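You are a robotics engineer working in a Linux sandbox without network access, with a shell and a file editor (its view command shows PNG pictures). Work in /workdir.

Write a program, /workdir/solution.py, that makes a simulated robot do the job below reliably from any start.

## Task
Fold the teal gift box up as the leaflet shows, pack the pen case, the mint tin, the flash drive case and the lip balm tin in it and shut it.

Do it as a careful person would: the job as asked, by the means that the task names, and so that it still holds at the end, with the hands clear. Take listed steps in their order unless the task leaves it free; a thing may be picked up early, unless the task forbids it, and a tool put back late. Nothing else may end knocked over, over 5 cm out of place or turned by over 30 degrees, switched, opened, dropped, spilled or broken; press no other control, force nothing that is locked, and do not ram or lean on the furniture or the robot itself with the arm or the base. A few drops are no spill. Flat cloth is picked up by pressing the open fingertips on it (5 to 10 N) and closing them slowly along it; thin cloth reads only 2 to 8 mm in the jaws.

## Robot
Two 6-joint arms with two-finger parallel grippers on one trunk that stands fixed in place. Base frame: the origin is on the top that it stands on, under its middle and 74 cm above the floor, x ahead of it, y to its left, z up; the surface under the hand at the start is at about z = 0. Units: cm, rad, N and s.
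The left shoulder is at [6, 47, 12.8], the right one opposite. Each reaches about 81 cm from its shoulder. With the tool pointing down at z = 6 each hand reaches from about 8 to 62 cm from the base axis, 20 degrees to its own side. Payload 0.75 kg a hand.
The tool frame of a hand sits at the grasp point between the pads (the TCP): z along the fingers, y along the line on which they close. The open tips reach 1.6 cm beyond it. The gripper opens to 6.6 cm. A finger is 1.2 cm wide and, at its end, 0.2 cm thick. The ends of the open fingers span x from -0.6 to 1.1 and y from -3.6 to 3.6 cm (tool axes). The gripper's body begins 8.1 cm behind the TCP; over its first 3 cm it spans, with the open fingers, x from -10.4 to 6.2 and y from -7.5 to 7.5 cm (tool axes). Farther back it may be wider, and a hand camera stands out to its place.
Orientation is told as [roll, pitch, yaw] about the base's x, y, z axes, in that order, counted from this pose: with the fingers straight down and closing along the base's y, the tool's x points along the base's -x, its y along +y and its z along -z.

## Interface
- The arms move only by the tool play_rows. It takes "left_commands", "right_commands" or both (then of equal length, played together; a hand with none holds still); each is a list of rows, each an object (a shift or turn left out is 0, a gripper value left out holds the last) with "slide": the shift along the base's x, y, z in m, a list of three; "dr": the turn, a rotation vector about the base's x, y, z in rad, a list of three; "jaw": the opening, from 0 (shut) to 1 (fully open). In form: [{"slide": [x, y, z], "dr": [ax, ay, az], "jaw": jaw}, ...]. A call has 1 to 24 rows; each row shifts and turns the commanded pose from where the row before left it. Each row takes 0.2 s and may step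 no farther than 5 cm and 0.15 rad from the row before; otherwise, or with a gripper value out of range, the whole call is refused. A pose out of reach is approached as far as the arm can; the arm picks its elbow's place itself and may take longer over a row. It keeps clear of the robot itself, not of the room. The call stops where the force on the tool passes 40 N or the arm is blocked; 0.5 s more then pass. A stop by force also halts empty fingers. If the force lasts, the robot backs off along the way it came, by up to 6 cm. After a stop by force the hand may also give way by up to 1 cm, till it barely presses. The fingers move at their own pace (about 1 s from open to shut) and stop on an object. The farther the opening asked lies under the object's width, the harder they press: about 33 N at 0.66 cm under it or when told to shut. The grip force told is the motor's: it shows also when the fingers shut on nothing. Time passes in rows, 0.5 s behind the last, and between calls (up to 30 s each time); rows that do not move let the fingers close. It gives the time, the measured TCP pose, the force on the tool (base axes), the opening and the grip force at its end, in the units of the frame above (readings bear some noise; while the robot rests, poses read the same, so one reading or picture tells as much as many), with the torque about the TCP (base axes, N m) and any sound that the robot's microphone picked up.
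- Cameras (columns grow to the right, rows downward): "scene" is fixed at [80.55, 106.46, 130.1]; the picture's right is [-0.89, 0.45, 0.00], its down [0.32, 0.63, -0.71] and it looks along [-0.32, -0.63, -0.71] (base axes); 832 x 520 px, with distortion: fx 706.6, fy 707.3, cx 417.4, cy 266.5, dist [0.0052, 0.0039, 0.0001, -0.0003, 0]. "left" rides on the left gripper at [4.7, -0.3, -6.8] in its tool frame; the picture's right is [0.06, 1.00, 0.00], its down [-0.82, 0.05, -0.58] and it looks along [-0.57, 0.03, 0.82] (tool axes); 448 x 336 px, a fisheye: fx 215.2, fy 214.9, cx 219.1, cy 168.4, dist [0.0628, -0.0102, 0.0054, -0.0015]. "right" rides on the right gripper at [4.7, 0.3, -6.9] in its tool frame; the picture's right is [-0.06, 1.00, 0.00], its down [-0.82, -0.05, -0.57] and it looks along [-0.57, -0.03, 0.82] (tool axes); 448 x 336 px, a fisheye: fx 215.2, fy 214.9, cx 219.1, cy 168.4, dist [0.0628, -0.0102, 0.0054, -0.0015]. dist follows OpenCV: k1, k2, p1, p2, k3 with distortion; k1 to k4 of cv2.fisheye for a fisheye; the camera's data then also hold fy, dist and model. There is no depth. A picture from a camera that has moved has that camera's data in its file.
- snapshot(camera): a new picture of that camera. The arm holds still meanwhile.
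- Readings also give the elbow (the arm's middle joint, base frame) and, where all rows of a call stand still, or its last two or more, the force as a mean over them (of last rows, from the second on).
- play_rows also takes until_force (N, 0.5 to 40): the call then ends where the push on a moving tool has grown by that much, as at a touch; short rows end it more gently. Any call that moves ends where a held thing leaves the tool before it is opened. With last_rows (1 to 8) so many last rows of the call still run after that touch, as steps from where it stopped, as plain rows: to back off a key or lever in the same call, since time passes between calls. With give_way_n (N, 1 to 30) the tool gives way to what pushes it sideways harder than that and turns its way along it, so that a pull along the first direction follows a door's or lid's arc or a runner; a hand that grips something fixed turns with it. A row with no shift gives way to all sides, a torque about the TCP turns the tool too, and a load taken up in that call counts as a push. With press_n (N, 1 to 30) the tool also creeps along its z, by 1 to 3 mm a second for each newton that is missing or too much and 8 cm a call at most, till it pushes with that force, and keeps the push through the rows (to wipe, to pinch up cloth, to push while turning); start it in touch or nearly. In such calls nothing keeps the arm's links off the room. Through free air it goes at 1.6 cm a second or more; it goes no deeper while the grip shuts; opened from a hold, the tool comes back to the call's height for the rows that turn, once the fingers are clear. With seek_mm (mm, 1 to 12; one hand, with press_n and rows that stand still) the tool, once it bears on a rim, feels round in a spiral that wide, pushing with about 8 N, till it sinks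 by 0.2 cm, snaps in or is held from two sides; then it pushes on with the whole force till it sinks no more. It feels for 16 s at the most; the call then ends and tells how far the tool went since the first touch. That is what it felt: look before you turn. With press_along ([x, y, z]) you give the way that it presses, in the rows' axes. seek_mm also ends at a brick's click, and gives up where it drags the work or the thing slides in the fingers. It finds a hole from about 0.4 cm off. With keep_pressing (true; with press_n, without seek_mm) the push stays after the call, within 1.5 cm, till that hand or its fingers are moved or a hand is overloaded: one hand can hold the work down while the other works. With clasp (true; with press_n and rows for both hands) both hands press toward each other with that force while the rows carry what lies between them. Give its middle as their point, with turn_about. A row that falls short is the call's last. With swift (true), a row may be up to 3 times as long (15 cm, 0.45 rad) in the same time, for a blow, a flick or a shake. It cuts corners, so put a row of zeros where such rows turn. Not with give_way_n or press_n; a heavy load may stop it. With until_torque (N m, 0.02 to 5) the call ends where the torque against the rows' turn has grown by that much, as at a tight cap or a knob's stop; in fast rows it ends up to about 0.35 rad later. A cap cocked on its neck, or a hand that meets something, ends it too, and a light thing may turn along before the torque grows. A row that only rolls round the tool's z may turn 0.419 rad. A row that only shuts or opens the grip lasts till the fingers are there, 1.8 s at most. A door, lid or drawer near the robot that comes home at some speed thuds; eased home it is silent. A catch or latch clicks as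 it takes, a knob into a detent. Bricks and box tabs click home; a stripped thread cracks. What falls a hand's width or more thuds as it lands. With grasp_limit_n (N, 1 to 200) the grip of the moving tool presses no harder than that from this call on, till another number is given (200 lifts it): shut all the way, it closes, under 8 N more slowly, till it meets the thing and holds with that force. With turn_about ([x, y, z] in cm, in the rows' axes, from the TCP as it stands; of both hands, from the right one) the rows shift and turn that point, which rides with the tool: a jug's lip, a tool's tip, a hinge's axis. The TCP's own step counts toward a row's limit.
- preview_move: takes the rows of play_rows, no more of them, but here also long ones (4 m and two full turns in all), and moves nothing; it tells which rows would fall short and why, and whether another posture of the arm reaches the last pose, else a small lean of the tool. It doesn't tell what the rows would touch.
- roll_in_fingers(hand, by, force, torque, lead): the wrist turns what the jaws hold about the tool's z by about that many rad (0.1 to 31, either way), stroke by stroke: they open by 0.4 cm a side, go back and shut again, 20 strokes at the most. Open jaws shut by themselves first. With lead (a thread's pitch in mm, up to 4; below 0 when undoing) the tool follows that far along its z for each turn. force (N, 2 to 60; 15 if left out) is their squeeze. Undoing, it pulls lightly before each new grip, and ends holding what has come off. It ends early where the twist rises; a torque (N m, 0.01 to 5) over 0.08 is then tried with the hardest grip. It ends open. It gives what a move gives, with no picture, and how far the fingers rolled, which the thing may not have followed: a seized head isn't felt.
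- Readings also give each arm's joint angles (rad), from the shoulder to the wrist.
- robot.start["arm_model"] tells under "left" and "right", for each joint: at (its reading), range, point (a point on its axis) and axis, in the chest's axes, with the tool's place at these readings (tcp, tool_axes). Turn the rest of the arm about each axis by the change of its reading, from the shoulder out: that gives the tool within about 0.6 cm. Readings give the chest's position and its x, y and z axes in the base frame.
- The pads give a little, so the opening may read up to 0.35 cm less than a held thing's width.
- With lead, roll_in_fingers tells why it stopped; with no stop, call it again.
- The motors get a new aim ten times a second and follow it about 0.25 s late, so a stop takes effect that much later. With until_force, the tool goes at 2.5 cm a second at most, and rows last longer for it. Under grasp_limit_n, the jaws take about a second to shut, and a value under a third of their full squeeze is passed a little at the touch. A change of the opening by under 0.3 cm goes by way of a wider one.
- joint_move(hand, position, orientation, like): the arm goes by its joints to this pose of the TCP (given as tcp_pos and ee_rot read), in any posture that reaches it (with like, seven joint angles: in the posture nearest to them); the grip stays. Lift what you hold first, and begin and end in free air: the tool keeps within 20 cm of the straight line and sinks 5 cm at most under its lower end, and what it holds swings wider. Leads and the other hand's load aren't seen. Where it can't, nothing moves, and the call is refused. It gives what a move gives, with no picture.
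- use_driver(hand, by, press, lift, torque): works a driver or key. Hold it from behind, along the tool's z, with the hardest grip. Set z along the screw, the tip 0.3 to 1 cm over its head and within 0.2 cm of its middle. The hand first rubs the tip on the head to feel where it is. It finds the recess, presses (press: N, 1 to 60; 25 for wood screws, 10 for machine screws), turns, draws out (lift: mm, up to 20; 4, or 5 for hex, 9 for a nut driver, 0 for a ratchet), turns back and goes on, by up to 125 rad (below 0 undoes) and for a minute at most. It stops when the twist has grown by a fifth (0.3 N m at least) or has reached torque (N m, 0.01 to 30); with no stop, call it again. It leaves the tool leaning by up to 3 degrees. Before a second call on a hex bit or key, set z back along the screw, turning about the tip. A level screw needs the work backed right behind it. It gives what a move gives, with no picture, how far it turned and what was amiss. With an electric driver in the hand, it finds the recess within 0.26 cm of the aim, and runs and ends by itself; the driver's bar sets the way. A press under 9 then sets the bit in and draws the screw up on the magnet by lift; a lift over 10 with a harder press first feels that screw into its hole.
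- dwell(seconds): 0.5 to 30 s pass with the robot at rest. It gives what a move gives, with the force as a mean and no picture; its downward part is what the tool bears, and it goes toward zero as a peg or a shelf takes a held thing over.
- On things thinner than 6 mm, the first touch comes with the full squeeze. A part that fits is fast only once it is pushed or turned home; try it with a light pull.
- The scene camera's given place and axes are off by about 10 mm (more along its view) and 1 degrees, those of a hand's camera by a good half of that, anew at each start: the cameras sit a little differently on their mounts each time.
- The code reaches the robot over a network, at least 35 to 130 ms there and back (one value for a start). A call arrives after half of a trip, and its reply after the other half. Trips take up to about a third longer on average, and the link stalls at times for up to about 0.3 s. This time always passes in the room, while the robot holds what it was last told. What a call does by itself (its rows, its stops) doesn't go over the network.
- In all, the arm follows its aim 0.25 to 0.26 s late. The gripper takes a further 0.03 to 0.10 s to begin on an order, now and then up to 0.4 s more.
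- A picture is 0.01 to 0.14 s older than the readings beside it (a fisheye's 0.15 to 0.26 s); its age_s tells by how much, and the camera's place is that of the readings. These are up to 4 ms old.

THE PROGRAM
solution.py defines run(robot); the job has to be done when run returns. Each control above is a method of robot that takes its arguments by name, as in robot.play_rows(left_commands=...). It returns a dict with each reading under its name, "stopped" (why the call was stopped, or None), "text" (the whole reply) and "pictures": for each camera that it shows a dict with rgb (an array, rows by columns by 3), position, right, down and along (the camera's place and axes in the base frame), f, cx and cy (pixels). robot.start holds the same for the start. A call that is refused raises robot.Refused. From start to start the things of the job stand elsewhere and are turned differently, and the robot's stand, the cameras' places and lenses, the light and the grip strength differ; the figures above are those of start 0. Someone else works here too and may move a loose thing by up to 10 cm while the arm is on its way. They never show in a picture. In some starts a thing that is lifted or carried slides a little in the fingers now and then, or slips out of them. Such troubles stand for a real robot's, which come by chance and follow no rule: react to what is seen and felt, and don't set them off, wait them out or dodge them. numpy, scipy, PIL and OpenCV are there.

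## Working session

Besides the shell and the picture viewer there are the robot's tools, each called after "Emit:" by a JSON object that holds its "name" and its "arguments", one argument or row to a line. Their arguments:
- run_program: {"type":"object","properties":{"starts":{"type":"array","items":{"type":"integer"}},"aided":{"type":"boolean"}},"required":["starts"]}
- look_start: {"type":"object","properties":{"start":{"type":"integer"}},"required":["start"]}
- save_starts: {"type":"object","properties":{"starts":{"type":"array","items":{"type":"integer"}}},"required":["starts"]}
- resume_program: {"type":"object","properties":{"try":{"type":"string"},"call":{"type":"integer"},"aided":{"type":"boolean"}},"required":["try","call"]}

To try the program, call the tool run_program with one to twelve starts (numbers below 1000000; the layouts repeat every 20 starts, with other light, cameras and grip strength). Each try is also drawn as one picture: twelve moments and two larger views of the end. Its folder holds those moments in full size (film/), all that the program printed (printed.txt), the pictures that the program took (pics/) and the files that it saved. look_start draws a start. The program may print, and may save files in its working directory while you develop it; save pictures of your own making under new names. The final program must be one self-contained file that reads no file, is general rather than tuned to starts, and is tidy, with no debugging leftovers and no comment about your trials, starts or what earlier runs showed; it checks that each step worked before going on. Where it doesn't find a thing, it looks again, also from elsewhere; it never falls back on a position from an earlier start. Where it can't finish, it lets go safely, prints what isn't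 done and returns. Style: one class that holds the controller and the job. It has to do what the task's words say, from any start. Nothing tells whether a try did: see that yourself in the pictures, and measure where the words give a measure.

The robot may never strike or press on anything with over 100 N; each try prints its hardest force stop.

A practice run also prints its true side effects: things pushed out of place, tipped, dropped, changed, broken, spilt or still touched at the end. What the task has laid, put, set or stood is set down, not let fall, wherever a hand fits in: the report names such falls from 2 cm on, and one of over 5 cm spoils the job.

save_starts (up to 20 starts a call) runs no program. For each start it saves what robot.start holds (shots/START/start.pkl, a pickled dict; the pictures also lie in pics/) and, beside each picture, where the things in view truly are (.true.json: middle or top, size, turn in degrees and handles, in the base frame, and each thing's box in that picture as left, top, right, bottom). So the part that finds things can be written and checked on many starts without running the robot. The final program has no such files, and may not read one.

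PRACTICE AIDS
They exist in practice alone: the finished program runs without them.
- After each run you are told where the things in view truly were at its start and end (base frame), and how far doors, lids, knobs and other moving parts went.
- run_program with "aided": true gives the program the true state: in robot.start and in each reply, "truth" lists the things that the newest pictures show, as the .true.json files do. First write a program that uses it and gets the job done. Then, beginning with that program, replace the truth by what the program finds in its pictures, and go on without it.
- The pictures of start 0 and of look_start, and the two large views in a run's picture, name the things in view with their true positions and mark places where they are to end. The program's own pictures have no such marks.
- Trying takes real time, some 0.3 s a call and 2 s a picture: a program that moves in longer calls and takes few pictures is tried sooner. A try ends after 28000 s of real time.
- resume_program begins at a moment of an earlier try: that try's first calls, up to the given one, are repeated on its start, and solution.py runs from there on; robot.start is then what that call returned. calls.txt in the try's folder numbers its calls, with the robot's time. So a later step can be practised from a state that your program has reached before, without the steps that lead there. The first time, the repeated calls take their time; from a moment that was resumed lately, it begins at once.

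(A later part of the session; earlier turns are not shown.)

```bash
cd /workdir; cat src/a_head.py
```

```text
"""Fold the teal gift box, pack the four items in it and shut it.

Work is planned in the box's frame: u runs toward the front wall, v to its left,
z up, in cm; angles are in degrees unless they are joint angles.
"""
from types import SimpleNamespace

import cv2
import numpy as np
from scipy.optimize import least_squares
from scipy.spatial.transform import Rotation

X, Y, Z = np.eye(3)
DOWN = np.diag([-1.0, 1.0, -1.0])  # tool axes at zero roll, pitch and yaw

# Arm: the joints that move, and how they yield to gravity, friction and load.
JOINTS = [0, 1, 3, 4, 5, 6]
STIFFNESS = np.array([150, 300, 300, 40, 70, 20.0])  # N m / rad
FRICTION = np.radians([0.16, 0.42, 0.35, 0.13, 0.22, 0.15])
LOAD_FRICTION = np.radians([0, 0.078, 0, 0, 0, 0])  # per N m of gravity
SAG = np.radians([0, 0.165, 0.085, 0.7, 0.2, 0])  # per N m of gravity
# Unknown errors of an arm: joint offsets, base shift, base tilt, tool tilt, flex.
ARM_SIGMA = np.r_[np.radians([1.2, 1.5, 1.5, 4, 2, 4]), 0.7, 0.7, 0.3,
                  np.radians([0.3, 0.3, 0.35, 0.35, 0.1, 0.15])]
JAW = 6.6  # the widest opening
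TIP = np.array([0.35, 0.0, 1.6])  # between the fingertips, tool axes
# Points on the gripper's body: its bar and the housings of its two cameras.
BODY = np.array([(x, y, z) for z in (-8.1, -11.1) for x, y in (
    [(x, y) for x in (-2, 2) for y in (-7.5, -5, 5, 7.5)]
    + [(x, y) for x in (-10.4, -8, -5, 6.2) for y in (-2.4, 2.4)])] + [(6.2, 0, -6.3), (3.5, 0, -5.3)])

# The blank. Panel: parent, point on its hinge, hinge axis, outline when flat.
CARD = 0.3


def mirror(outline):
    return [(u, -v) for u, v in outline][::-1]


def both(half):
    return half + mirror(half)


PANELS = {
    "base": (None, (0, 0), (1, 0), both([(7.15, 9.65), (-7.15, 9.65)])),
    "front": ("base", (7.15, 0), (0, -1), both([(11.85, 9.65), (7.15, 9.65)])),
    "top": ("front", (11.85, 0), (0, -1), both([(12.5, 9.3), (11.85, 9.3)])),
    "inner": ("top", (12.5, 0), (0, -1), both(
        [(16.95, 3.65), (17.25, 3.8), (17.25, 6.9), (16.95, 7.05), (16.95, 9.0), (12.5, 9.25)])),
    "back": ("base", (-7.15, 0), (0, 1), both([(-7.15, 9.65), (-11.9, 9.65)])),
    "lid": ("back", (-11.9, 0), (0, 1), both([(-11.9, 9.25), (-25.2, 9.25)])),
    "flap": ("lid", (-25.2, 0), (0, 1), both([(-25.2, 8.6), (-29.0, 7.5)])),
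}
for _s, _n, _m in ((1, "+", list), (-1, "-", mirror)):
    PANELS["side" + _n] = ("base", (0, 9.65 * _s), (_s, 0), _m(
        [(6.85, 9.65), (6.85, 14.35), (-6.95, 14.35), (-6.95, 9.65)]))
    PANELS["front ear" + _n] = ("side" + _n, (6.85, 0), (0, -1), _m(
        [(12.75, 9.95), (12.75, 13.1), (10.8, 14.15), (6.85, 14.15), (6.85, 9.95)]))
    PANELS["back ear" + _n] = ("side" + _n, (-6.95, 0), (0, 1), _m(
        [(-6.95, 9.95), (-6.95, 14.15), (-10.3, 14.15), (-12.25, 13.3), (-12.25, 9.95)]))
    PANELS["wing" + _n] = ("lid", (0, 9.25 * _s), (_s, 0), _m(
        [(-12.3, 9.25), (-12.8, 10.2), (-14.2, 11.6), (-16.5, 12.9), (-22.9, 12.9), (-24.3, 9.25)]))
NAMES = list(PANELS)
SLOT = [(6.15, 3.55), (6.15, 7.15), (6.7, 7.15), (6.7, 3.55)]


class Trouble(Exception):
    """A step could not be done."""


# ---------------------------------------------------------------- geometry

def turn(vector):
    return cv2.Rodrigues(np.array(vector, float))[0]


def about(axis, degrees):
    return turn(axis * np.radians(degrees))


def turn_of(matrix):
    return Rotation.from_matrix(matrix).as_rotvec()


def heading(degrees):
    return about(Z, degrees)[:, 0]


def leaning(toward, tilt, spin=0, aside=0):
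    """Tool axes with the hand leaning to a heading; at no spin the -y finger is the lower."""
    return about(Z, toward + 90) @ about(X, tilt) @ about(Y, aside) @ about(Z, spin) @ DOWN


def forward(arm, q):
    """Tool place, axes, Jacobian and gravity torques at joint angles q."""
    R, t, axes, points = np.eye(3), np.zeros(3), np.zeros((6, 3)), np.zeros((6, 3))
    for i in range(6):
        axes[i], points[i] = R @ arm.axes[i], R @ arm.points[i] + t
        R = R @ turn(arm.axes[i] * (q[i] - arm.at[i]))
        t = points[i] - R @ arm.points[i]
    p, R = R @ arm.tcp + t, R @ arm.tool
    J = np.vstack([np.cross(axes, p - points).T, axes.T])
    weight = np.zeros(6)
    for mass, centre, n in ((0.8, points[1:3].mean(0), 2), (0.6, points[[2, 4]].mean(0), 3),
                            (0.3, points[4], 4), (0.9, points[4] + 9 * R[:, 2], 6)):
        d = centre - points[:n]
        weight[:n] += 0.098 * mass * (d[:, 0] * axes[:n, 1] - d[:, 1] * axes[:n, 0])
    return p, R, J, weight


def actual(arm, q, error):
    """Where the tool truly is when the joints read q."""
    flex = np.r_[0, error[13:15], 0, 0, 0] * forward(arm, q)[3]
    p, R, J, _ = forward(arm, q + error[:6] + flex)
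    base, tilt = turn([*error[9:11], 0]), turn([*error[11:13], 0])
    p = base @ (p - arm.points[1]) + arm.points[1] + error[6:9]
    return p + base @ R @ (TIP - tilt @ TIP), base @ R @ tilt, J


def inverse(model, p, R, q):
    """Joint angles near q that bring a model's tool to a pose, and the miss in cm."""
    q = np.array(q, float)
    for _ in range(60):
        at, axes, J = model(q)[:3]
        miss = np.r_[p - at, 20 * turn_of(R @ axes.T)]
        if np.linalg.norm(miss) < 2e-3:
            break
        J = np.vstack([J[:3], 20 * J[3:]])
        step = J.T @ np.linalg.solve(J @ J.T + 0.3 * np.eye(6), miss)
        q += step * min(1, 0.4 / abs(step).max())
    return q, np.linalg.norm(miss)


def panel_frames(angles):
    """Each panel's turn and shift from the flat blank, in the box's frame."""
    frames = {"base": (np.eye(3), np.zeros(3))}
    for name in NAMES[1:]:
        parent, point, axis, _ = PANELS[name]
        R, p = about(np.array([*axis, 0.0]), angles[name]), np.array([*point, CARD / 2])
        above, shift = frames[parent]
        frames[name] = (above @ R, above @ (p - R @ p) + shift)
    return frames


def within(outline, points):
    a = np.array(outline, float)
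    b, x, y = np.roll(a, -1, 0), points[:, :1], points[:, 1:2]
    crossing = (b[:, 0] - a[:, 0]) * (y - a[:, 1]) / (b[:, 1] - a[:, 1] + 1e-12) + a[:, 0]
    return (((a[:, 1] > y) != (b[:, 1] > y)) & (x < crossing)).sum(1) % 2 == 1


def first_panel(frames, eye, points):
    """How far along the rays from the eye through the points card is met (1 is the point)."""
    best = np.full(len(points), np.inf)
    for name, (R, t) in frames.items():
        start, ray = (eye - t) @ R, (points - eye) @ R
        s = (CARD / 2 - start[2]) / (ray[:, 2] + 1e-12)
        hit = (s > 0) & (s < best) & within(PANELS[name][3], start + s[:, None] * ray)
        best[hit] = s[hit]
    return best


def edge_samples():
    """Points along every panel's outline: place, outward way, panel, whether on a cut edge."""
    rows = []
    for index, name in enumerate(NAMES):
        for ring in [PANELS[name][3]] + ([SLOT, mirror(SLOT)] if name == "base" else []):
            for a, b in zip(np.array(ring, float), np.roll(ring, -1, 0)):
                length = np.linalg.norm(b - a)
                count = int(length / 0.4) if length > 0.9 else 0
                rows += [[*(a + (b - a) * (k + 0.5) / count), CARD / 2,
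                          (b - a)[1] / length, (a - b)[0] / length, 0, index] for k in range(count)]
    rows = np.array(rows)
    place, out, panel = rows[:, :3], rows[:, 3:6], rows[:, 6].astype(int)
    joined = sum(within(PANELS[n][3], place + 0.1 * out) & (panel != i) for i, n in enumerate(NAMES))
    return place, out, panel, joined == 0


def edge_places(frames):
    R, shift = (np.array([frames[n][k] for n in NAMES])[EDGE_PANEL] for k in (0, 1))
    return np.einsum("nij,nj->ni", R, EDGE) + shift


def carried_by(name, hinge):
    return name is not None and (name == hinge or carried_by(PANELS[name][0], hinge))


EDGE, EDGE_OUT, EDGE_PANEL, EDGE_CUT = edge_samples()
CARRIES = np.array([[carried_by(name, hinge) for hinge in NAMES] for name in NAMES])


# ---------------------------------------------------------------- pictures

def camera_axes(camera):
    return np.array([camera["right"], camera["down"], camera["along"]], float)


def carried(camera, R, shift):
    """The camera after its frame is turned and shifted."""
    right, down, along = camera_axes(camera) @ R.T
    return dict(camera, position=R @ camera["position"] + shift, right=right, down=down, along=along)


def project(camera, points):
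    q, k = (points - np.array(camera["position"])) @ camera_axes(camera).T, camera["dist"]
    if camera["model"] == "fisheye":
        r = np.hypot(q[..., 0], q[..., 1]) + 1e-9
        a = np.arctan2(r, q[..., 2])
        scale = a * np.polyval([k[3], k[2], k[1], k[0], 1], np.minimum(a * a, 3)) / r
    else:
        depth = np.maximum(q[..., 2], 1e-3)
        r2 = np.minimum((q[..., 0] ** 2 + q[..., 1] ** 2) / depth ** 2, 2)
        scale = (1 + r2 * (k[0] + r2 * k[1])) / depth
    return q[..., :2] * scale[..., None] * [camera["f"], camera["fy"]] + [camera["cx"], camera["cy"]]


def sample(image, pixels):
    """Image values at any array of pixel places; zero outside the image."""
    flat = np.clip(pixels.reshape(-1, 2), -9, 9999).astype(np.float32)
    padded = np.pad(flat, ((0, 1024 - len(flat) % 1024), (0, 0))).reshape(-1, 1024, 2)
    values = cv2.remap(image, padded, None, cv2.INTER_LINEAR, borderValue=0)
    return values.reshape(-1, *image.shape[2:])[:len(flat)].reshape(pixels.shape[:-1] + image.shape[2:])


def across(camera, points, along, outward):
    """Pixels of points on edges, and the unit pixel ways across those edges, pointing outward."""
    pixels = project(camera, points)
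    way = (project(camera, points + 0.02 * along) - pixels)[:, ::-1] * [1, -1]
    way *= np.sign((way * (project(camera, points + 0.02 * outward) - pixels)).sum(1))[:, None]
    return pixels, way / (np.linalg.norm(way, axis=1)[:, None] + 1e-12)


def colour_maps(rgb):
    """Teal strength, teal purity, and where the view is free of the robot's black parts."""
    image = cv2.GaussianBlur(rgb.astype(np.float32), (0, 0), 0.6)
    strength = image[..., 1:].mean(2) - image[..., 0]
    purity = strength / (image.mean(2) + 25)
    dark = ((image.max(2) < 0.45 * np.percentile(image.max(2), 90)) & (purity < 0.25)).astype(np.uint8)
    solid = cv2.dilate(cv2.morphologyEx(dark, cv2.MORPH_OPEN, np.ones((8, 8))), np.ones((5, 5)))
    return strength, purity, (1 - solid).astype(np.float32)


def finger_edges(opening):
    """Points on the fingers' outlines as the hand's camera sees them, in tool axes."""
    front, back = np.array([0.836, opening / 2 + 0.317, 1.6]), np.array([-0.136, opening / 2, 1.6])
    lines = ((front, np.array([0.2, 0.417, -1]), np.linspace(0.3, 2.5, 10), [1, 0, 0.3]),
             (back, np.array([-0.37, 0.104, -1]), np.linspace(0.3, 5, 12), [0, -1, 0]),
             (back, 0.972 * X, np.linspace(0.2, 0.8, 5), [0, -1, 0]))
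    rows = np.array([np.array([start + t * way, way, out]) * [1, side, 1]
                     for side in (-1, 1) for start, way, ts, out in lines for t in ts])
    return rows[:, 0], rows[:, 1], rows[:, 2]


def mount_from_fingers(camera, opening):
    """The hand camera's true place in tool axes, from where it shows the fingers."""
    def nudged(x):
        R = turn(x[3:])
        return carried(camera, R, camera["position"] - R @ camera["position"] + x[:3])

    value = camera["rgb"].astype(np.float32).max(2)
    points, along, outward = finger_edges(opening)
    soft, way = np.log(cv2.GaussianBlur(value, (0, 0), 1.5) + 20), across(camera, points, along, outward)[1]
    x = np.zeros(6)
    for span, step, gap in ((2.4, 0.2, 4), (0.2, 0.05, 2)):
        line = np.arange(-span, span + 0.01, step)
        shifts = np.stack(np.meshgrid(line, line, line), -1).reshape(-1, 3) + x[:3]
        pixels = project(camera, points - shifts[:, None])
        contrast = sample(soft, pixels + gap * way) - sample(soft, pixels - gap * way)
        x[:3] = shifts[np.minimum(contrast, 0.8).mean(1).argmax()]
    sharp = cv2.GaussianBlur(value, (0, 0), 0.6)
    for reach in (6, 4, 3):
        pixels, way = across(nudged(x), points, along, outward)
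        steps = np.arange(-reach, reach + 0.01, 0.25)
        profile = sample(sharp, pixels[:, None] + way[:, None] * steps[:, None])
        rise = profile[:, 4:] - profile[:, :-4]
        target, seen = (pixels * way).sum(1) + steps[2:-2][rise.argmax(1)], rise.max(1) > 12
        fit = least_squares(
            lambda y: np.r_[55 * y[3:], ((project(nudged(y), points) * way).sum(1) - target)[seen]],
            x, loss="soft_l1", f_scale=0.5)
        x = fit.x
    return nudged(x), np.mean(abs(fit.fun[3:]) < 1) * seen.mean() if seen.any() else 0


def visible_edges(camera, angles):
    """Where teal should end in a picture: points, pixels, ways across, and sample numbers."""
    frames = panel_frames(angles)
    R = np.array([frames[n][0] for n in NAMES])[EDGE_PANEL]
    middle = edge_places(frames)
    out, normal, eye = np.einsum("nij,nj->ni", R, EDGE_OUT), R[:, :, 2], camera["position"]
    sight = middle - eye
    distance = np.linalg.norm(sight, axis=1)
    sight /= distance[:, None]
    along, facing = np.cross(normal, out), (normal * sight).sum(1)
    beyond = np.cross(along, sight)
    beyond *= (np.sign((beyond * out).sum(1)) / np.linalg.norm(beyond, axis=1))[:, None]
    points = middle + CARD / 2 * np.where(EDGE_CUT[:, None], -np.sign(facing)[:, None] * normal, beyond)
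    strip = EDGE_CUT & (-(out * sight).sum(1) * CARD * camera["f"] / distance > 1.5)
    ahead = first_panel(frames, eye, points + 0.25 * beyond)
    clear = (np.isinf(ahead) | (strip & (ahead > 1 - 0.5 / distance)) | (EDGE_PANEL == 0) & EDGE_CUT
             & (ahead > 1 - 0.5 / distance)) & (first_panel(frames, eye, points) > 1 - 0.5 / distance)
    pixels, way = across(camera, points, along, beyond)
    size = np.array(camera["rgb"].shape[1::-1])
    keep = np.nonzero(clear & (abs(facing) > 0.08) & ((pixels > 4) & (pixels < size - 5)).all(1))[0]
    return points[keep], pixels[keep], way[keep], keep, frames


def teal_ends(maps, pixels, way, reach):
    """How far along each way the teal really ends, and whether it was found within reach."""
    steps = np.arange(-reach - 2, reach + 2.01, 0.5)
    line = pixels[:, None] + way[:, None] * steps[:, None]
    strength, purity, free = (sample(m, line) for m in maps)
    drop = strength[:, 3:-5] - strength[:, 5:-3]
    ends = (purity[:, :-8] > 0.25) & (purity[:, 6:-2] < 0.7 * purity[:, :-8]) & (free[:, 8:] > 0.9)
    score = np.where(ends, drop, 0) * np.exp(-0.5 * (steps[4:-4] / reach) ** 2)
    rows, best = np.arange(len(pixels)), score.argmax(1)
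    found = (score[rows, best] > 4) & (best > 0) & (best < drop.shape[1] - 1)
    a, b, c = (drop[rows, np.clip(best + k, 0, drop.shape[1] - 1)] for k in (-1, 0, 1))
    fine = np.clip(0.5 * (a - c) / np.minimum(a - 2 * b + c, -1e-6), -1, 1)
    return steps[4:-4][best] + 0.5 * fine, found


def fit_box(camera, pivot, angles, prior):
    """Fit the camera's pose (shift, turn about the pivot) and the hinges' angles to a picture.

    Gives the change of those values, their covariance, and for each panel how many of its
    edge points were in view and how many of those matched.
    """
    maps, information = colour_maps(camera["rgb"]), np.linalg.inv(prior)
    x, covariance = np.zeros(len(prior)), prior
    for reach in (32, 22, 15, 10, 6, 4, 3, 2.5):
        R = turn(x[3:6])
        view = carried(camera, R, pivot - R @ pivot + x[:3])
        bent = {name: angles[name] + change for name, change in zip(NAMES, x[6:])}
        points, pixels, way, index, frames = visible_edges(view, bent)
        slope = np.stack([((project(view, points + 0.01 * e) - pixels) * way).sum(1) for e in np.eye(3)], 1) * 100
        J = np.hstack([-slope, -np.cross(points - pivot - x[:3], slope), np.zeros((len(points), len(NAMES)))])
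        for k, name in enumerate(NAMES[1:], 1):
            (axes, shift), (_, point, axis, _) = frames[name], PANELS[name]
            swing = np.cross(axes @ [*axis, 0], points - axes @ [*point, CARD / 2] - shift)
            J[:, 6 + k] = np.radians((swing * slope).sum(1)) * CARRIES[EDGE_PANEL[index], k]
        offset, found = teal_ends(maps, pixels, way, reach)
        step, noise = np.zeros(len(x)), max(reach / 3, 1.0)
        for _ in range(4):
            weight = found / (1 + (2 * (offset - J @ step) / noise) ** 2) / noise ** 2
            covariance = np.linalg.inv(J.T @ (J * weight[:, None]) + information)
            step = covariance @ (J.T @ (weight * offset) - information @ x)
        x = x + step
    in_view = (sample(maps[2], pixels + 2 * way) > 0.9) & (sample(maps[2], pixels - 2 * way) > 0.9)
    matched = found & (abs(offset - J @ step) < 1.2)
    counts = [np.bincount(EDGE_PANEL[index][m], minlength=len(NAMES)) for m in (in_view | matched, matched)]
    return x, covariance, counts[0], counts[1]


def search_box(camera, angles, guess, spans):
    """The box's place and heading near a guess that best explain the teal in a picture."""
    _, purity, free = colour_maps(camera["rgb"])
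    evidence = cv2.GaussianBlur(np.where(purity > 0.25, 1, -free).astype(np.float32), (0, 0), 1.5)
    frames = panel_frames(angles)
    card = np.array([frames[NAMES[k]][0] @ p + frames[NAMES[k]][1]
                     for p, k in zip((EDGE - 0.9 * EDGE_OUT)[::7], EDGE_PANEL[::7])])
    around = np.array([frames[NAMES[k]][0] @ p + frames[NAMES[k]][1]
                       for p, k in zip((EDGE + 1.5 * EDGE_OUT)[::4], EDGE_PANEL[::4])])
    eye = (camera["position"] - [*guess[:2], 0]) @ about(Z, guess[2])
    around = around[np.isinf(first_panel(frames, eye, around))]
    points, sign = np.vstack([card, around]), np.r_[np.ones(len(card)), -np.ones(len(around))]
    best = (-np.inf, guess)
    for (span, sweep), step, swing in ((spans, 2, 8), ((2, 8), 0.5, 2)):
        line, (x, y, yaw) = np.arange(-span, span + 0.01, step), best[1]
        places = np.stack(np.meshgrid(x + line, y + line, 0), -1).reshape(-1, 1, 3)
        for h in yaw + np.arange(-sweep, sweep + 0.01, swing):
            score = sample(evidence, project(camera, places + points @ about(Z, h).T)) @ sign / len(sign)
            if score.max() > best[0]:
                best = (score.max(), np.array([*places[score.argmax(), 0, :2], h]))
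    return best
```

```bash
cd /workdir; cat src/b_ctl.py
```

```text
class BoxPacker:
    """Holds the two-arm controller, what is known of the box, and the job."""

    def __init__(self, robot):
        self.robot, self.reading = robot, robot.start
        self.arms = {hand: self.new_arm(hand, k) for k, hand in enumerate(("left", "right"))}
        # One filter holds the box's place and heading, then the errors of both arms.
        self.state = np.zeros(3 + 2 * len(ARM_SIGMA))
        self.covariance = np.diag(np.r_[2, 2, 3, ARM_SIGMA, ARM_SIGMA] ** 2)
        self.angles = dict.fromkeys(NAMES, 0.0)
        self.doubt = dict.fromkeys(NAMES, 0.2)
        self.near, self.far = "right", "left"
        for hand in self.arms:
            self.read(hand)
            self.arms[hand].command = self.read_pose(hand)
            self.hold_here(hand)

    # ------------------------------------------------------------ arms

    def new_arm(self, hand, number):
        model, chest = self.reading["arm_model"][hand], np.array([0, 0, 12.8])
        axes = np.array(model["axis"], float)[JOINTS]
        left, _, right = np.linalg.svd(np.array(model["tool_axes"]).T)
        first = 3 + number * len(ARM_SIGMA)
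        return SimpleNamespace(
            at=np.array(model["at"])[JOINTS], axes=axes / np.linalg.norm(axes, axis=1)[:, None],
            points=np.array(model["point"])[JOINTS] + chest, tcp=np.array(model["tcp"]) + chest,
            tool=left @ right, limits=np.array(model["range"])[JOINTS], mount=None,
            errors=slice(first, first + len(ARM_SIGMA)), drift=np.zeros(6), trim=np.zeros(3))

    def call(self, control, **arguments):
        reply = getattr(self.robot, control)(**arguments)
        if control != "snapshot":
            self.reading = reply
            for hand in self.arms:
                self.read(hand)
        return reply

    def read_pose(self, hand):
        turned = Rotation.from_euler("xyz", self.reading[hand + "_ee_rot"]).as_matrix()
        return np.array(self.reading[hand + "_tcp_pos"], float), turned @ DOWN

    def read(self, hand):
        arm = self.arms[hand]
        rough = np.array(self.reading[hand + "_joint angles"])[JOINTS]
        arm.q = inverse(lambda q: forward(arm, q), *self.read_pose(hand), rough)[0]
        arm.opening, arm.force = self.reading[hand + "_opening"], np.array(self.reading[hand + "_contact_force"])

    def hold_here(self, hand):
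        """Plan on from where the arm has come to rest."""
        arm = self.arms[hand]
        arm.goal, arm.aim, arm.push, arm.trim = arm.q.copy(), arm.q.copy(), np.zeros(3), np.zeros(3)

    def box_frame(self, state=None):
        x, y, yaw = (self.state if state is None else state)[:3]
        return about(Z, yaw), np.array([x, y, 0])

    def tool_pose(self, hand, q=None, state=None):
        """The tool's true place, axes and Jacobian in the box's frame."""
        arm, (B, origin) = self.arms[hand], self.box_frame(state)
        p, R, J = actual(arm, arm.q if q is None else q, (self.state if state is None else state)[arm.errors])
        return (p - origin) @ B, B.T @ R, np.vstack([B.T @ J[:3], B.T @ J[3:]])

    def tip(self, hand, finger=0, q=None):
        """Where a fingertip (-1 or 1), or the point between them, is."""
        p, R, _ = self.tool_pose(hand, q)
        return p + R @ (TIP + finger * self.arms[hand].opening / 2 * Y)

    def posture(self, hand, p, R):
        """Joint angles for a tool pose, with the wrist unflipped; None if out of reach."""
        arm, (B, origin) = self.arms[hand], self.box_frame()
        wrist = B @ (p - 20 * R[:, 2]) + origin - arm.points[1]
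        waist, x_axis = -np.arctan2(wrist[1], wrist[0]), B @ R[:, 0]
        seed = np.array([waist, 0.3, 1.6, 0, 1.2, waist + np.arctan2(-x_axis[1], -x_axis[0])])
        q, miss = inverse(lambda q: self.tool_pose(hand, q), p, R, seed)
        q = (q + np.pi) % (2 * np.pi) - np.pi
        inside = (q > arm.limits[:, 0] + 0.08).all() and (q < arm.limits[:, 1] - 0.08).all()
        return q if miss < 0.05 and inside and q[2] > 0.3 and q[4] > 0.15 else None

    def clearance(self, hand, p, R):
        """How far a gripper's body stays off the table, the card, the pole and the other gripper."""
        body, (B, origin) = p + BODY @ R.T, self.box_frame()
        other, axes, _ = self.tool_pose("left" if hand == "right" else "right")
        things = np.vstack([edge_places(panel_frames(self.angles))[::3], other + BODY @ axes.T])
        around = (body @ B.T + origin)[:, :2]
        return min(body[:, 2].min(), np.linalg.norm(body[:, None] - things, axis=2).min() - 0.7,
                   np.linalg.norm(around, axis=1).min() - 4,
                   np.linalg.norm(around - self.arms[hand].points[1, :2], axis=1).min() - 9)

    def ease(self, hand, poses):
        """How well an arm gets through tool poses (1 is at ease, under 0 strained), and its joint path."""
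        arm, q, worst, path = self.arms[hand], self.posture(hand, *poses[0]), 1.0, []
        for p, R in poses if q is not None else []:
            q, miss = inverse(lambda a: self.tool_pose(hand, a), p, R, q)
            inside = min((q - arm.limits[:, 0]).min(), (arm.limits[:, 1] - q).min())
            worst = min(worst, (inside - 0.08) / 0.3, (q[2] - 0.4) / 0.6, (q[4] - 0.2) / 0.4,
                        (self.clearance(hand, p, R) - 0.7) / 1.5, 2 - 20 * miss)
            path.append(q)
        return (worst if path else -9), path

    def passes(self, hand, path):
        """Whether the robot's own preview lets an arm through a joint path."""
        arm = self.arms[hand]
        path = [*np.linspace(arm.goal, path[0], 5)[1:-1], *path]
        poses = [arm.command] + [forward(arm, q)[:2] for q in path]
        rows = [{"slide": list((p - p0) / 100), "dr": list(turn_of(R @ R0.T))}
                for (p0, R0), (p, R) in zip(poses, poses[1:])]
        text = self.robot.preview_move(**{hand + "_commands": rows})["text"]
        self.note('preview', text[:200])
        return "short by" not in text

    def choose(self, hand, options, poses_of):
        """The option, out of (cost, option) pairs, whose tool poses suit the arm best."""
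        rated = []
        for cost, option in options:
            ease, path = self.ease(hand, poses_of(option))
            rated.append((ease - cost, option, path))
        rated.sort(key=lambda r: -r[0])
        for ease, option, path in rated[:8]:
            if ease > -0.8 and self.passes(hand, path):
                self.note('choose', round(ease, 2), option)
                return option
        raise Trouble(f"the {hand} hand cannot reach its work")

    def play(self, plans, trim=True, **options):
        """Play rows of (joint goal, push on the world, jaw), making up for sag and friction."""
        rows = {hand: [] for hand in plans}
        for k in range(max(map(len, plans.values()))):
            steps = {}
            for hand, plan in plans.items():
                arm, (q, push, jaw) = self.arms[hand], plan[min(k, len(plan) - 1)]
                _, _, J, weight = forward(arm, q)
                arm.trim = arm.trim * np.exp(-np.linalg.norm(J[:3] @ (q - arm.goal)) / 8)
                aim = q + J[:3].T @ (self.box_frame()[0] @ push) / 100 / STIFFNESS
                moving = abs(aim - arm.aim) > np.radians(0.06)
                arm.drift = np.where(moving, np.sign(aim - arm.aim), arm.drift)
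                arm.goal, arm.push, arm.aim = q, push, np.where(moving, aim, arm.aim)
                p, R = forward(arm, aim - SAG * weight + (FRICTION + LOAD_FRICTION * abs(weight)) * arm.drift)[:2]
                steps[hand] = (p + arm.trim - arm.command[0], turn_of(R @ arm.command[1].T), jaw)
                arm.command = (p + arm.trim, R)
            parts = 1 + int(max(max(np.linalg.norm(s[0]) / 4.9, np.linalg.norm(s[1]) / 0.148) for s in steps.values()))
            for hand, (shift, turned, jaw) in steps.items():
                row = {"slide": list(shift / 100 / parts), "dr": list(turned / parts)}
                rows[hand] += [row if jaw is None else dict(row, jaw=min(1.0, jaw / JAW))] * parts
        for first in range(0, len(rows[hand]), 24):
            part = {hand + "_commands": r[first:first + 24] for hand, r in rows.items()}
            self.heed(self.call("play_rows", **part, **options))
        for hand in plans:
            arm = self.arms[hand]
            if trim and not arm.push.any():
                self.correct(arm)

    def correct(self, arm):
        """Learn from a free arm's miss: a small one is friction, the rest a shifted command."""
        (p, R), (goal, axes) = forward(arm, arm.q)[:2], forward(arm, arm.goal)[:2]
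        miss, turned = goal - p, turn_of(R @ axes.T)
        trim = np.clip(arm.trim + 0.8 * miss, -0.25, 0.25)
        turned *= max(0.0, 1 - 0.004 / (np.linalg.norm(turned) + 1e-9))
        arm.command = (arm.command[0] - (arm.trim + 0.8 * miss - trim), turn(turned) @ arm.command[1])
        arm.trim, arm.aim = trim, arm.q.copy()

    def heed(self, reply):
        """Give up the step after a call that was stopped or fell short, with the commands worked out anew."""
        short = [hand for hand in self.arms if hand + " hand out of reach" in reply["text"]]
        for hand in self.arms if reply["stopped"] else short:
            arm = self.arms[hand]
            sag = 0 if reply["stopped"] else SAG * forward(arm, arm.q)[3]
            arm.command = forward(arm, arm.q - sag)[:2]
            self.hold_here(hand)
        if reply["stopped"] or short:
            raise Trouble(f"a move ended early ({reply['stopped'] or 'out of reach'})")

    def line(self, hand, poses, step=2.5, jaw=None):
        """Rows that go straight through tool poses (place, axes, push)."""
        arm, plan = self.arms[hand], []
        q, (p0, R0, _), push0 = arm.goal, self.tool_pose(hand, arm.goal), arm.push
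        for p, R, push in poses:
            turned, push = turn_of(R @ R0.T), np.zeros(3) if push is None else np.array(push, float)
            count = 1 + int(max(np.linalg.norm(p - p0) / step, np.linalg.norm(turned) / 0.11))
            for t in np.arange(1, count + 1) / count:
                q, miss = inverse(lambda a: self.tool_pose(hand, a), p0 + t * (p - p0), turn(t * turned) @ R0, q)
                if miss > 0.5:
                    raise Trouble(f"the {hand} hand cannot reach its place")
                plan.append((q, push0 + t * (push - push0), jaw))
            p0, R0, push0 = p, R, push
        return plan

    def trace(self, hand, tips, R=None, finger=0, push=None, step=2.5, jaw=None, trim=True):
        """Lead a fingertip (-1 or 1), or the point between them, through places."""
        tips, arm = np.atleast_2d(tips), self.arms[hand]
        R = self.tool_pose(hand, arm.goal)[1] if R is None else R
        offset = R @ (TIP + finger * (arm.opening if jaw is None else min(jaw, JAW)) / 2 * Y)
        pushes = push if np.ndim(push) == 2 else [push] * len(tips)
        self.play({hand: self.line(hand, [(t - offset, R, f) for t, f in zip(tips, pushes)], step, jaw)}, trim)

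    def grip(self, hand, opening, force=200):
        """Move the jaws to an opening, with a limit to their squeeze."""
        self.heed(self.call("play_rows", **{hand + "_commands": [{"jaw": min(1.0, opening / JAW)}]}, grasp_limit_n=force))

    def touch(self, hand, at, R, finger, height):
        """Set a fingertip down gently on a surface of known height; what is felt corrects the arm."""
        arm = self.arms[hand]
        self.trace(hand, [(*at, height + 0.9), (*at, height + 0.3)], R, finger, step=0.6, trim=False)
        for z in np.arange(height + 0.15, height - 1, -0.13):
            before = self.tip(hand, finger)[2]
            self.trace(hand, (*at, z), R, finger, trim=False)
            if before - self.tip(hand, finger)[2] < 0.05 and arm.force[2] > 4 or arm.force[2] > 11:
                break
        else:
            raise Trouble(f"the {hand} hand felt no surface")
        felt, state = self.tip(hand, finger)[2], self.state
        if felt > height + 0.55:
            raise Trouble(f"the {hand} hand met something on its way down")
        slope = np.zeros(len(state))
        for k in range(len(state))[arm.errors]:
            self.state = state + 1e-5 * np.eye(len(state))[k]
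            slope[k] = (self.tip(hand, finger)[2] - felt) / 1e-5
        self.covariance[arm.errors.start + 8, arm.errors.start + 8] += 0.08 ** 2
        gain = self.covariance @ slope / (slope @ self.covariance @ slope + 0.03 ** 2)
        self.state = state + gain * (height - felt)
        self.covariance -= np.outer(gain, slope @ self.covariance)
        self.note('touch', hand, round(felt - height, 2), arm.force)
        self.hold_here(hand)

    def rise(self, hand, height):
        """Rows that take the fingertips straight up to a height."""
        p, R, _ = self.tool_pose(hand, self.arms[hand].goal)
        return self.line(hand, [(p + max(0.0, height - (p + R @ TIP)[2]) * Z, R, None)], 3.5)

    def flight(self, hand, tip, R, jaw=None, height=11):
        """Rows that rise, cross by the joints and come down with the fingertips' middle at a place."""
        p = np.array(tip, float) - R @ TIP
        over = self.posture(hand, p + max(0.0, height - tip[2]) * Z, R)
        if over is None:
            raise Trouble(f"the {hand} hand cannot reach its place")
        plan = self.rise(hand, height)
        start = plan[-1][0]
        way = np.linalg.norm(self.tool_pose(hand, over)[0] - self.tool_pose(hand, start)[0])
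        count = 1 + int(max(way / 3.5, abs(over - start).max() / 0.12))
        plan += [(start + t * (over - start), np.zeros(3), jaw) for t in np.arange(1, count + 1) / count]
        drop = max(0.0, height - tip[2])
        for left in drop * np.linspace(1, 0, 1 + int(np.ceil(drop / 1.3)))[1:] ** 1.5:
            over = inverse(lambda q: self.tool_pose(hand, q), p + left * Z, R, over)[0]
            plan.append((over, np.zeros(3), jaw))
        return plan

    def fly(self, hand, tip, R, jaw=None, height=11):
        self.play({hand: self.flight(hand, tip, R, jaw, height)})

    def wait(self, seconds):
        self.call("dwell", seconds=seconds)

    def park(self, hand):
        """Swing a hand out to its own side by the joints; this also makes its command known."""
        arm = self.arms[hand]
        self.play({hand: self.rise(hand, 16)})
        place = np.array([30, np.sign(arm.points[1, 1]) * 44, 24])
        self.call("joint_move", hand=hand, position=place.tolist(), orientation=[0, 0, 0])
        arm.command = (place, DOWN)
        self.hold_here(hand)

    # ------------------------------------------------------------ looking

    def picture(self, hand):
        """A hand camera's picture, with the camera's true place in the box's frame."""
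        self.wait(0.5)
        arm, camera = self.arms[hand], self.call("snapshot", camera=hand)["pictures"][hand]
        if arm.mount is None or arm.mount[1] < 0.8 and arm.opening > 6:
            p, R = self.read_pose(hand)
            mount = mount_from_fingers(carried(camera, R.T, -p @ R), arm.opening)
            if arm.mount is None or mount[1] > arm.mount[1]:
                arm.mount = mount
        p, R, _ = self.tool_pose(hand)
        return carried(dict(arm.mount[0], rgb=camera["rgb"]), R, p)

    def loosen(self, shift, yaw):
        """Allow for the box having moved."""
        self.covariance[:3, :3] += np.diag([shift, shift, yaw]) ** 2

    def expect(self, name, angle, doubt):
        self.angles[name], self.doubt[name] = angle, doubt

    def match(self, hand, camera, angles, doubt):
        """Fit the box to a hand's picture; gives the filter's next values and the match's tally."""
        pivot, (_, R, _) = self.tip(hand), self.tool_pose(hand)
        H = np.zeros((6, len(self.state)))
        for k in [0, 1, 2, *range(len(self.state))[self.arms[hand].errors]]:
            p, turned, _ = self.tool_pose(hand, state=self.state + 1e-5 * np.eye(len(self.state))[k])
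            H[:, k] = np.r_[p + turned @ TIP - pivot, turn_of(turned @ R.T)] / 1e-5
        covariance = self.covariance.copy()
        shifts = self.arms[hand].errors.start + np.arange(6, 9)
        covariance[shifts, shifts] += 0.07 ** 2
        spread = H @ covariance @ H.T + np.diag([0.04] * 3 + [0.005] * 3) ** 2
        prior = np.diag(np.r_[np.zeros(6), [doubt[n] for n in NAMES]] ** 2)
        prior[:6, :6] = spread
        x, after, in_view, matched = fit_box(camera, pivot, angles, prior)
        gain = covariance @ H.T @ np.linalg.inv(spread)
        return SimpleNamespace(
            state=self.state + gain @ x[:6], covariance=covariance - gain @ (spread - after[:6, :6]) @ gain.T,
            angles={n: angles[n] + c for n, c in zip(NAMES, x[6:])},
            doubt={n: min(doubt[n], max(1.5, 2 * s)) for n, s in zip(NAMES, np.sqrt(np.diag(after))[6:])},
            astray={n for n, v, m in zip(NAMES, in_view @ CARRIES, matched @ CARRIES) if v >= 6 and m < 0.55 * v},
            score=2 * matched.sum() - in_view.sum(), tally=(matched.sum(), in_view.sum()),
            good=matched.sum() >= 30 and matched.sum() > 0.6 * in_view.sum())

    def best_match(self, hand, camera, check):
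        """The match, with other angles tried for panels to check or not seen where expected."""
        found = self.match(hand, camera, self.angles, self.doubt)
        for name in NAMES:
            if name in check or self.doubt[name] > 2 and name in found.astray:
                tries = [self.match(hand, camera, {**found.angles, name: a}, {**self.doubt, name: 8})
                         for a in range(5, 100, 22)]
                found = max(tries + [found], key=lambda t: (name not in t.astray, t.score))
        return found

    def look(self, hand, *check, slip=0.25):
        """Update the box's place, its hinges and the arm's errors from a hand's picture."""
        camera, before = self.picture(hand), self.state
        self.loosen(slip, 3 * slip)
        found = self.best_match(hand, camera, check)
        if not found.good:
            x, y, yaw = search_box(camera, self.angles, np.zeros(3), (12, 40))[1]
            B, self.state = self.box_frame()[0], before.copy()
            self.state[:3] += B @ [x, y, 0] + yaw * Z
            self.loosen(1.0, 3.0)
            found = self.best_match(hand, carried(camera, about(Z, -yaw), about(Z, -yaw) @ [-x, -y, 0]), check)
        if not found.good:
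            self.state = before
            raise Trouble(f"the {hand} hand's camera does not show the box as expected")
        self.state, self.covariance = found.state, found.covariance
        self.angles, self.doubt = found.angles, found.doubt
        return found
```

```bash
cd /workdir; cat src/c_job.py src/d_job.py
```

```text
    # ------------------------------------------------------------ card

    def spot(self, name, at, angles=None, behind=0.0):
        """Where a point of the flat blank is with some hinges at other angles, or so far off its outer face."""
        R, shift = panel_frames({**self.angles, **(angles or {})})[name]
        return R @ [*at, CARD / 2 - behind] + shift

    def slope(self, name):
        """How steeply a panel stands."""
        return sum(self.angles[n] for n in NAMES if carried_by(name, n))

    def rec(self, hand, *t):
        arm = self.arms[hand]
        self.note(*t, (self.tip(hand) - self.tip(hand, q=arm.goal)).round(1), (arm.force @ self.box_frame()[0]).round(), arm.opening, self.changes())

    def pin(self, hand, at, R, force=20):
        """Hold the box down with the open fingertips."""
        self.fly(hand, (*at, 1.5), R, JAW)
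        self.touch(hand, at, R, 0, CARD + 0.5 * abs(R[2, 0]))
        self.play({hand: [(self.arms[hand].goal, -k * force * Z, None) for k in (0.5, 1)]})

    def stance(self, hand, name, places):
        """The place on a flat panel's hinge, and the way to hold the hand there, for folding it up."""
        axis = PANELS[name][2]
        out = np.array([-axis[1], axis[0], 0.0])
        toward = np.degrees(np.arctan2(out[1], out[0]))

        def poses(option):
            hinge = self.spot(PANELS[name][0], option[0])
            axes = [leaning(toward, tilt, *option[1:]) for tilt in (8, 8, -10, -30, -48)]
            tips = hinge + np.array([3 * out + 8 * Z] + 4 * [1.5 * Z])
            return [(tip - R @ TIP, R) for tip, R in zip(tips, axes)]

        place, spin, aside = self.choose(hand, [
            (abs(aside) / 30 + 0.1 * k, (place, spin, aside))
            for k, place in enumerate(places) for spin in (0, 180) for aside in (0, -12, 12, -24, 24)], poses)
        return SimpleNamespace(
            out=out, outer=1 if spin else -1, corner=abs(np.sin(np.radians(aside))) / 2,
            axes=lambda tilt: leaning(toward, tilt, spin, aside),
            hinge=lambda: self.spot(PANELS[name][0], place) * [1, 1, 0])

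    def lever(self, hand, name, st, span, inset, rim, last=-48):
        """Lift a panel: one fingertip presses at its hinge, the other's pad tilts its far end up.

        The pad bears at a span from the hinge; on its way down it passes a rim (out, up).
        """
        arm, slope, gap = self.arms[hand], self.slope(name), min(JAW, span + inset + 0.7)
        first = np.degrees(CARD / gap) + 0.4
        at = st.hinge() + (CARD + st.corner) * Z - inset * st.out
        wide = max(0.0, rim[0] + 0.5 + inset - gap) * st.out
        self.trace(hand, [at + wide + (rim[1] + k) * Z for k in (1.5, -1) if rim[1] + k > 1],
                   st.axes(first), -st.outer, jaw=gap)
        self.touch(hand, at[:2], st.axes(first), -st.outer, at[2])
        self.play({hand: [(arm.goal, -9 * Z, None)]})
        self.rec(hand, 'P')
        self.grip(hand, 0, 7.5)
        self.rec(hand, 'G')
        pivot = TIP - st.outer * min(arm.opening, span) / 2 * Y

        def pose(tilt, shift, push=None):
            return at + shift - st.axes(tilt) @ pivot, st.axes(tilt), push

        if arm.opening > span - 1.2:
            tilts = np.r_[first, first, np.linspace(first, last, 13)]
            self.play({hand: self.line(hand, [pose(t, 0, -18 * Z) for t in tilts], jaw=0)}, grasp_limit_n=14)
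            self.rec(hand, 'R')
        if arm.opening > span - 1.8:
            self.wait(8)
            self.expect(name, 0.55 * (slope - last), 8)
        tilt = -np.degrees(np.arcsin(st.outer * self.tool_pose(hand)[1][2, 1]))
        away = [pose(tilt, 0.5 * Z + 0.3 * st.out), pose(tilt, 1.5 * Z + 0.5 * st.out), pose(tilt / 2, 4 * Z)]
        self.play({hand: self.line(hand, away, jaw=arm.opening + 1)}, grasp_limit_n=200)

    def crease(self, hand, name, st, width, last, first=8):
        """Grip a raised panel and bend it well over, so that it springs back to about upright."""
        arm, R, slope = self.arms[hand], st.axes(first), self.slope(name)
        edge = width * np.cos(np.radians(slope)) + 0.5
        gap = edge + 0.3
        low = st.hinge() + (edge - gap / 2) * st.out + (0.2 + st.corner + gap / 2 * np.sin(np.radians(first))) * Z
        self.trace(hand, [low + k * Z for k in (width, 2, 0.8, 0)], R, jaw=gap, step=1, trim=False)
        axis = np.cross(Z, st.out)
        down = R[:, 2] - (R[:, 2] @ axis) * axis
        for k in range(6):
            # The panel lifts the hand as the jaws straighten it; the hand follows it over the hinge.
            height = self.tip(hand)[2] + (k == 0)
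            over = st.hinge() + (CARD / 2 + st.corner) * Z + down * (height - st.corner - CARD / 2) / down[2]
            self.hold_here(hand)
            self.play({hand: self.line(hand, [(over - R @ TIP, R, -6 * Z)], 0.6, 0)}, grasp_limit_n=200)
            if k and arm.force[2] < 13:
                break
        hinge, (p, axes, _) = self.tip(hand) - down * (self.tip(hand)[2] - CARD / 2) / down[2], self.tool_pose(hand)

        def pose(tilt, push=None):
            return hinge - st.axes(tilt) @ axes.T @ (hinge - p), st.axes(tilt), push

        self.play({hand: self.line(hand, [pose(t, -8 * Z) for t in np.linspace(first, last, 10)])})
        self.rec(hand, 'crease')
        held, rest = self.holds_card(hand), 0.57 * (90 - last)
        if held:
            self.wait(15)
        self.play({hand: self.line(hand, [pose(t) for t in np.linspace(last, 90 - rest, 4)])}, False)
        self.let_go(hand)
        self.expect(name, rest if held else slope, 4 if held else 15)
        return held

    def holds_card(self, hand):
        return 0.1 < self.arms[hand].opening < 0.6

    def let_go(self, hand):
        """Open a little and draw the fingers out along the tool."""
        self.grip(hand, self.arms[hand].opening + 2)
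        self.trace(hand, self.tip(hand) - 4.5 * self.tool_pose(hand)[1][:, 2])

    def fold_up(self, hand, name, places, width, inset=0.45, last=-41):
        """Fold a flat panel up with one hand."""
        st = self.stance(hand, name, places)
        for attempt in range(8):
            height = 2.5 + width * np.sin(np.radians(self.slope(name)))
            self.fly(hand, st.hinge() + width / 2 * st.out + height * Z, st.axes(4), 6, 5 if attempt else 9)
            self.look(hand, *[name] * (attempt > 0), slip=2)
            if self.slope(name) < 18:
                rim = width * heading(self.slope(name))[:2]
                self.lever(hand, name, st, rim[0], inset, rim)
            elif self.crease(hand, name, st, width, last):
                return
        raise Trouble("could not fold the " + name)

    def astride(self, name, at, spin, aside, angle=None, above=0.0):
        """The tool's pose with the fingers either side of a side wall or ear, or drawn back from it."""
        angles = {} if angle is None else {name: angle}
        R = panel_frames({**self.angles, **angles})[name][0] @ leaning(90 * np.sign(at[1]), 90, spin, aside)
        return self.spot(name, at, angles) - R @ (TIP + above * Z), R

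    def clasp(self, hand, name, at, spin, aside, slip):
        """Grip a side wall or an ear from above."""
        p, R = self.astride(name, at, spin, aside, above=5.5)
        self.fly(hand, p + R @ TIP, R, 3.5, 9)
        self.look(hand, slip=slip)
        self.play({hand: self.line(hand, [(*self.astride(name, at, spin, aside, above=a), None) for a in (3.5, 1, 0)], 1.2)})
        self.grip(hand, 0)
        self.rec(hand, 'clasp', name)
        if not self.holds_card(hand):
            raise Trouble(f"the {hand} hand missed the {name}")

    def hold_side(self, hand, name):
        at = (0, 11.6 if "+" in name else -11.6)
        way = self.choose(hand, [(abs(aside) / 40, (spin, aside)) for spin in (0, 180) for aside in (0, -15, 15)],
                          lambda way: [self.astride(name, at, *way, above=a) for a in (6, 0)])
        self.clasp(hand, name, at, *way, slip=1.5)

    def fold_ear(self, hand, name, top=140):
        """Grip an ear and turn it well over about its hinge."""
        hinge = PANELS[name][1][0]
        at, rest = (hinge + 3.9 * np.sign(hinge), 11.9 if "+" in name else -11.9), 0.57 * top
        arc = np.linspace(self.angles[name], top, 13)
        way = self.choose(
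            hand, [(abs(aside) / 40, (spin, aside)) for spin in (0, 180) for aside in (0, -12, 12, -24, 24)],
            lambda way: [self.astride(name, at, *way, above=6)] + [self.astride(name, at, *way, a) for a in arc[::3]])
        self.clasp(hand, name, at, *way, slip=0.5)
        self.play({hand: self.line(hand, [(*self.astride(name, at, *way, a), None) for a in arc])}, False)
        self.rec(hand, 'ear')
        held = self.holds_card(hand)
        self.wait(5)
        self.play({hand: self.line(hand, [(*self.astride(name, at, *way, a), None) for a in np.linspace(top, rest, 6)])}, False)
        self.let_go(hand)
        self.rec(hand, 'rest')
        self.expect(name, rest, 5)
        if not held:
            raise Trouble(f"the {name} slipped from the fingers")

    def wall(self, r, v, stages, behind=0.0, count=4):
        """Places of a point on the inner wall as the front wall, its top and the inner wall go through stages."""
        stages = np.array(stages, float)
        between = np.arange(count * (len(stages) - 1) + 1) / count
        steps = zip(*(np.interp(between, np.arange(len(stages)), k) for k in stages.T))
        return [self.spot("inner", (12.5 + r, v), dict(zip(("front", "top", "inner"), a)), behind) for a in steps]

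    # ------------------------------------------------------------ the job

    def find_blank(self):
        for hand in self.arms:
            self.park(hand)
        camera = self.call("snapshot", camera="scene")["pictures"]["scene"]
        score, self.state[:3] = search_box(camera, self.angles, np.array([22, 0, 0]), (30, 180))
        if self.box_frame()[0][1, 1] < 0:
            self.near, self.far = self.far, self.near
        N, F = self.near, self.far
        self.play({N: self.flight(N, (0, -13, 14), leaning(-90, 15), JAW), F: self.flight(F, (0, 13, 14), leaning(90, 25, 180), JAW)})
        self.look(N); self.look(F)
        self.play({N: self.flight(N, (3, -11, 7), leaning(-90, 15, 70), JAW, 8), F: self.flight(F, (2, 14, 7), leaning(90, 25, 240), JAW, 8)})
        self.look(N); self.look(F)

    def sides(self):
        self.park(self.far)
        for name, v in (("side-", -9.65), ("side+", 9.65)):
            self.fold_up(self.near, name, [(u, v) for u in (0, 3, -3)], 4.7)

    def ears(self, hand, side, holder, held):
        self.hold_side(holder, "side" + held)
        for end in ("back", "front"):
            self.fold_ear(hand, f"{end} ear{side}")
        self.let_go(holder)

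    def ears_far(self):
        self.ears(self.far, "+", self.near, "-")

    def ears_near(self):
        self.ears(self.near, "-", self.far, "+")

    def inner(self):
        self.park(self.far)
        self.fold_up(self.near, "inner", [(12.5, 0), (12.5, -1.5)], 4.45, 0.2)

    def front(self):
        N = self.near
        st = self.stance(N, 'front', [(7.15, 0)])
        for k in range(4):
            rim = self.spot('inner', (16.95, 0))[[0, 2]] - [7.15, 0]
            self.fly(N, st.hinge() + 3.3 * X + (rim[1] + 2) * Z, st.axes(4), JAW, 9)
            self.look(N, *['front'] * (k > 0), slip=2)
            if self.angles['front'] > 20:
                return
            self.lever(N, 'front', st, self.spot('top', (12.5, 0))[0] - 7, 0.2, self.spot('inner', (16.95, 0))[[0, 2]] - [7.15, 0])
        raise Trouble('could not lift the front wall')

    def slide(self, place):
        """Draw the box over the table to a place in the base frame."""
        N = self.near
        R = leaning(-90, 8, -90)
        self.pin(N, (0, 0), R, force=10)
        B, origin = self.box_frame()
        shift = (np.array([*place, 0]) - origin) @ B
        self.trace(N, self.tip(N) + shift, R, push=-10 * Z, step=1.0)
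        self.state[:2] = place
        self.trace(N, self.tip(N) + 8 * Z, R)
        self.look(N, slip=2)

    def move(self):
        self.slide((max(30, self.state[0] + 3), -16))

    def roll(self):
        N, F, v = self.near, self.far, -1.0
        self.fly(N, (15, -10, 11), leaning(0, 15, 0))
        self.fly(F, (-3, 3, 10), leaning(125, 31, -90), JAW); self.look(F)
        self.pin(F, (-3, 0.5), leaning(125, 31, -90))
        R = leaning(0, 15, 0)
        rest = [self.angles[n] for n in ('front', 'top', 'inner')]
        self.fly(N, self.wall(3.3, v, [rest], 1.2)[0] + 2 * X + 3 * Z, R, 4)
        self.look(N)
        rest = [self.angles[n] for n in ('front', 'top', 'inner')]
        rec = lambda t: (self.shot(N), self.rec(N, t, self.reading[N + '_finger_force']))
        self.trace(N, self.wall(3.3, v, [rest], 1.0), R, 1, step=1)
        for st in [(60, 5, 80), (88, 10, 85)]:
            self.trace(N, self.wall(3.3, v, [rest, st], 0.2), R, 1, step=1, trim=False); rec(st); rest = st
        for st, tilt in [((90, 25, 87), 12), ((90, 42, 88), 9), ((90, 60, 89), 6), ((90, 76, 90), 3), ((90, 90, 90), 0)]:
            inner, R = self.wall(3.3, v, [st], 0.15)[0], leaning(0, tilt, 0)
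            jaw = (np.array([7.35, v, 3 if tilt < 7 else 4]) - inner) @ -R[:, 1]
            self.play({N: self.line(N, [(inner - R @ (TIP + jaw / 2 * Y), R, None)], 0.4, jaw)}, False, grasp_limit_n=200)
            rec(st)
        self.grip(N, 0); self.wait(1); rec('shut')
        self.grip(N, 2.6); self.wait(1); rec('open')
        self.trace(N, self.tip(N) + 7 * Z)
        for n in ('front', 'top', 'inner', 'side+', 'side-', 'front ear+', 'front ear-'):
            self.expect(n, 90, 2)

    STEPS = 'find_blank sides ears_far ears_near inner front move roll'.split()
```

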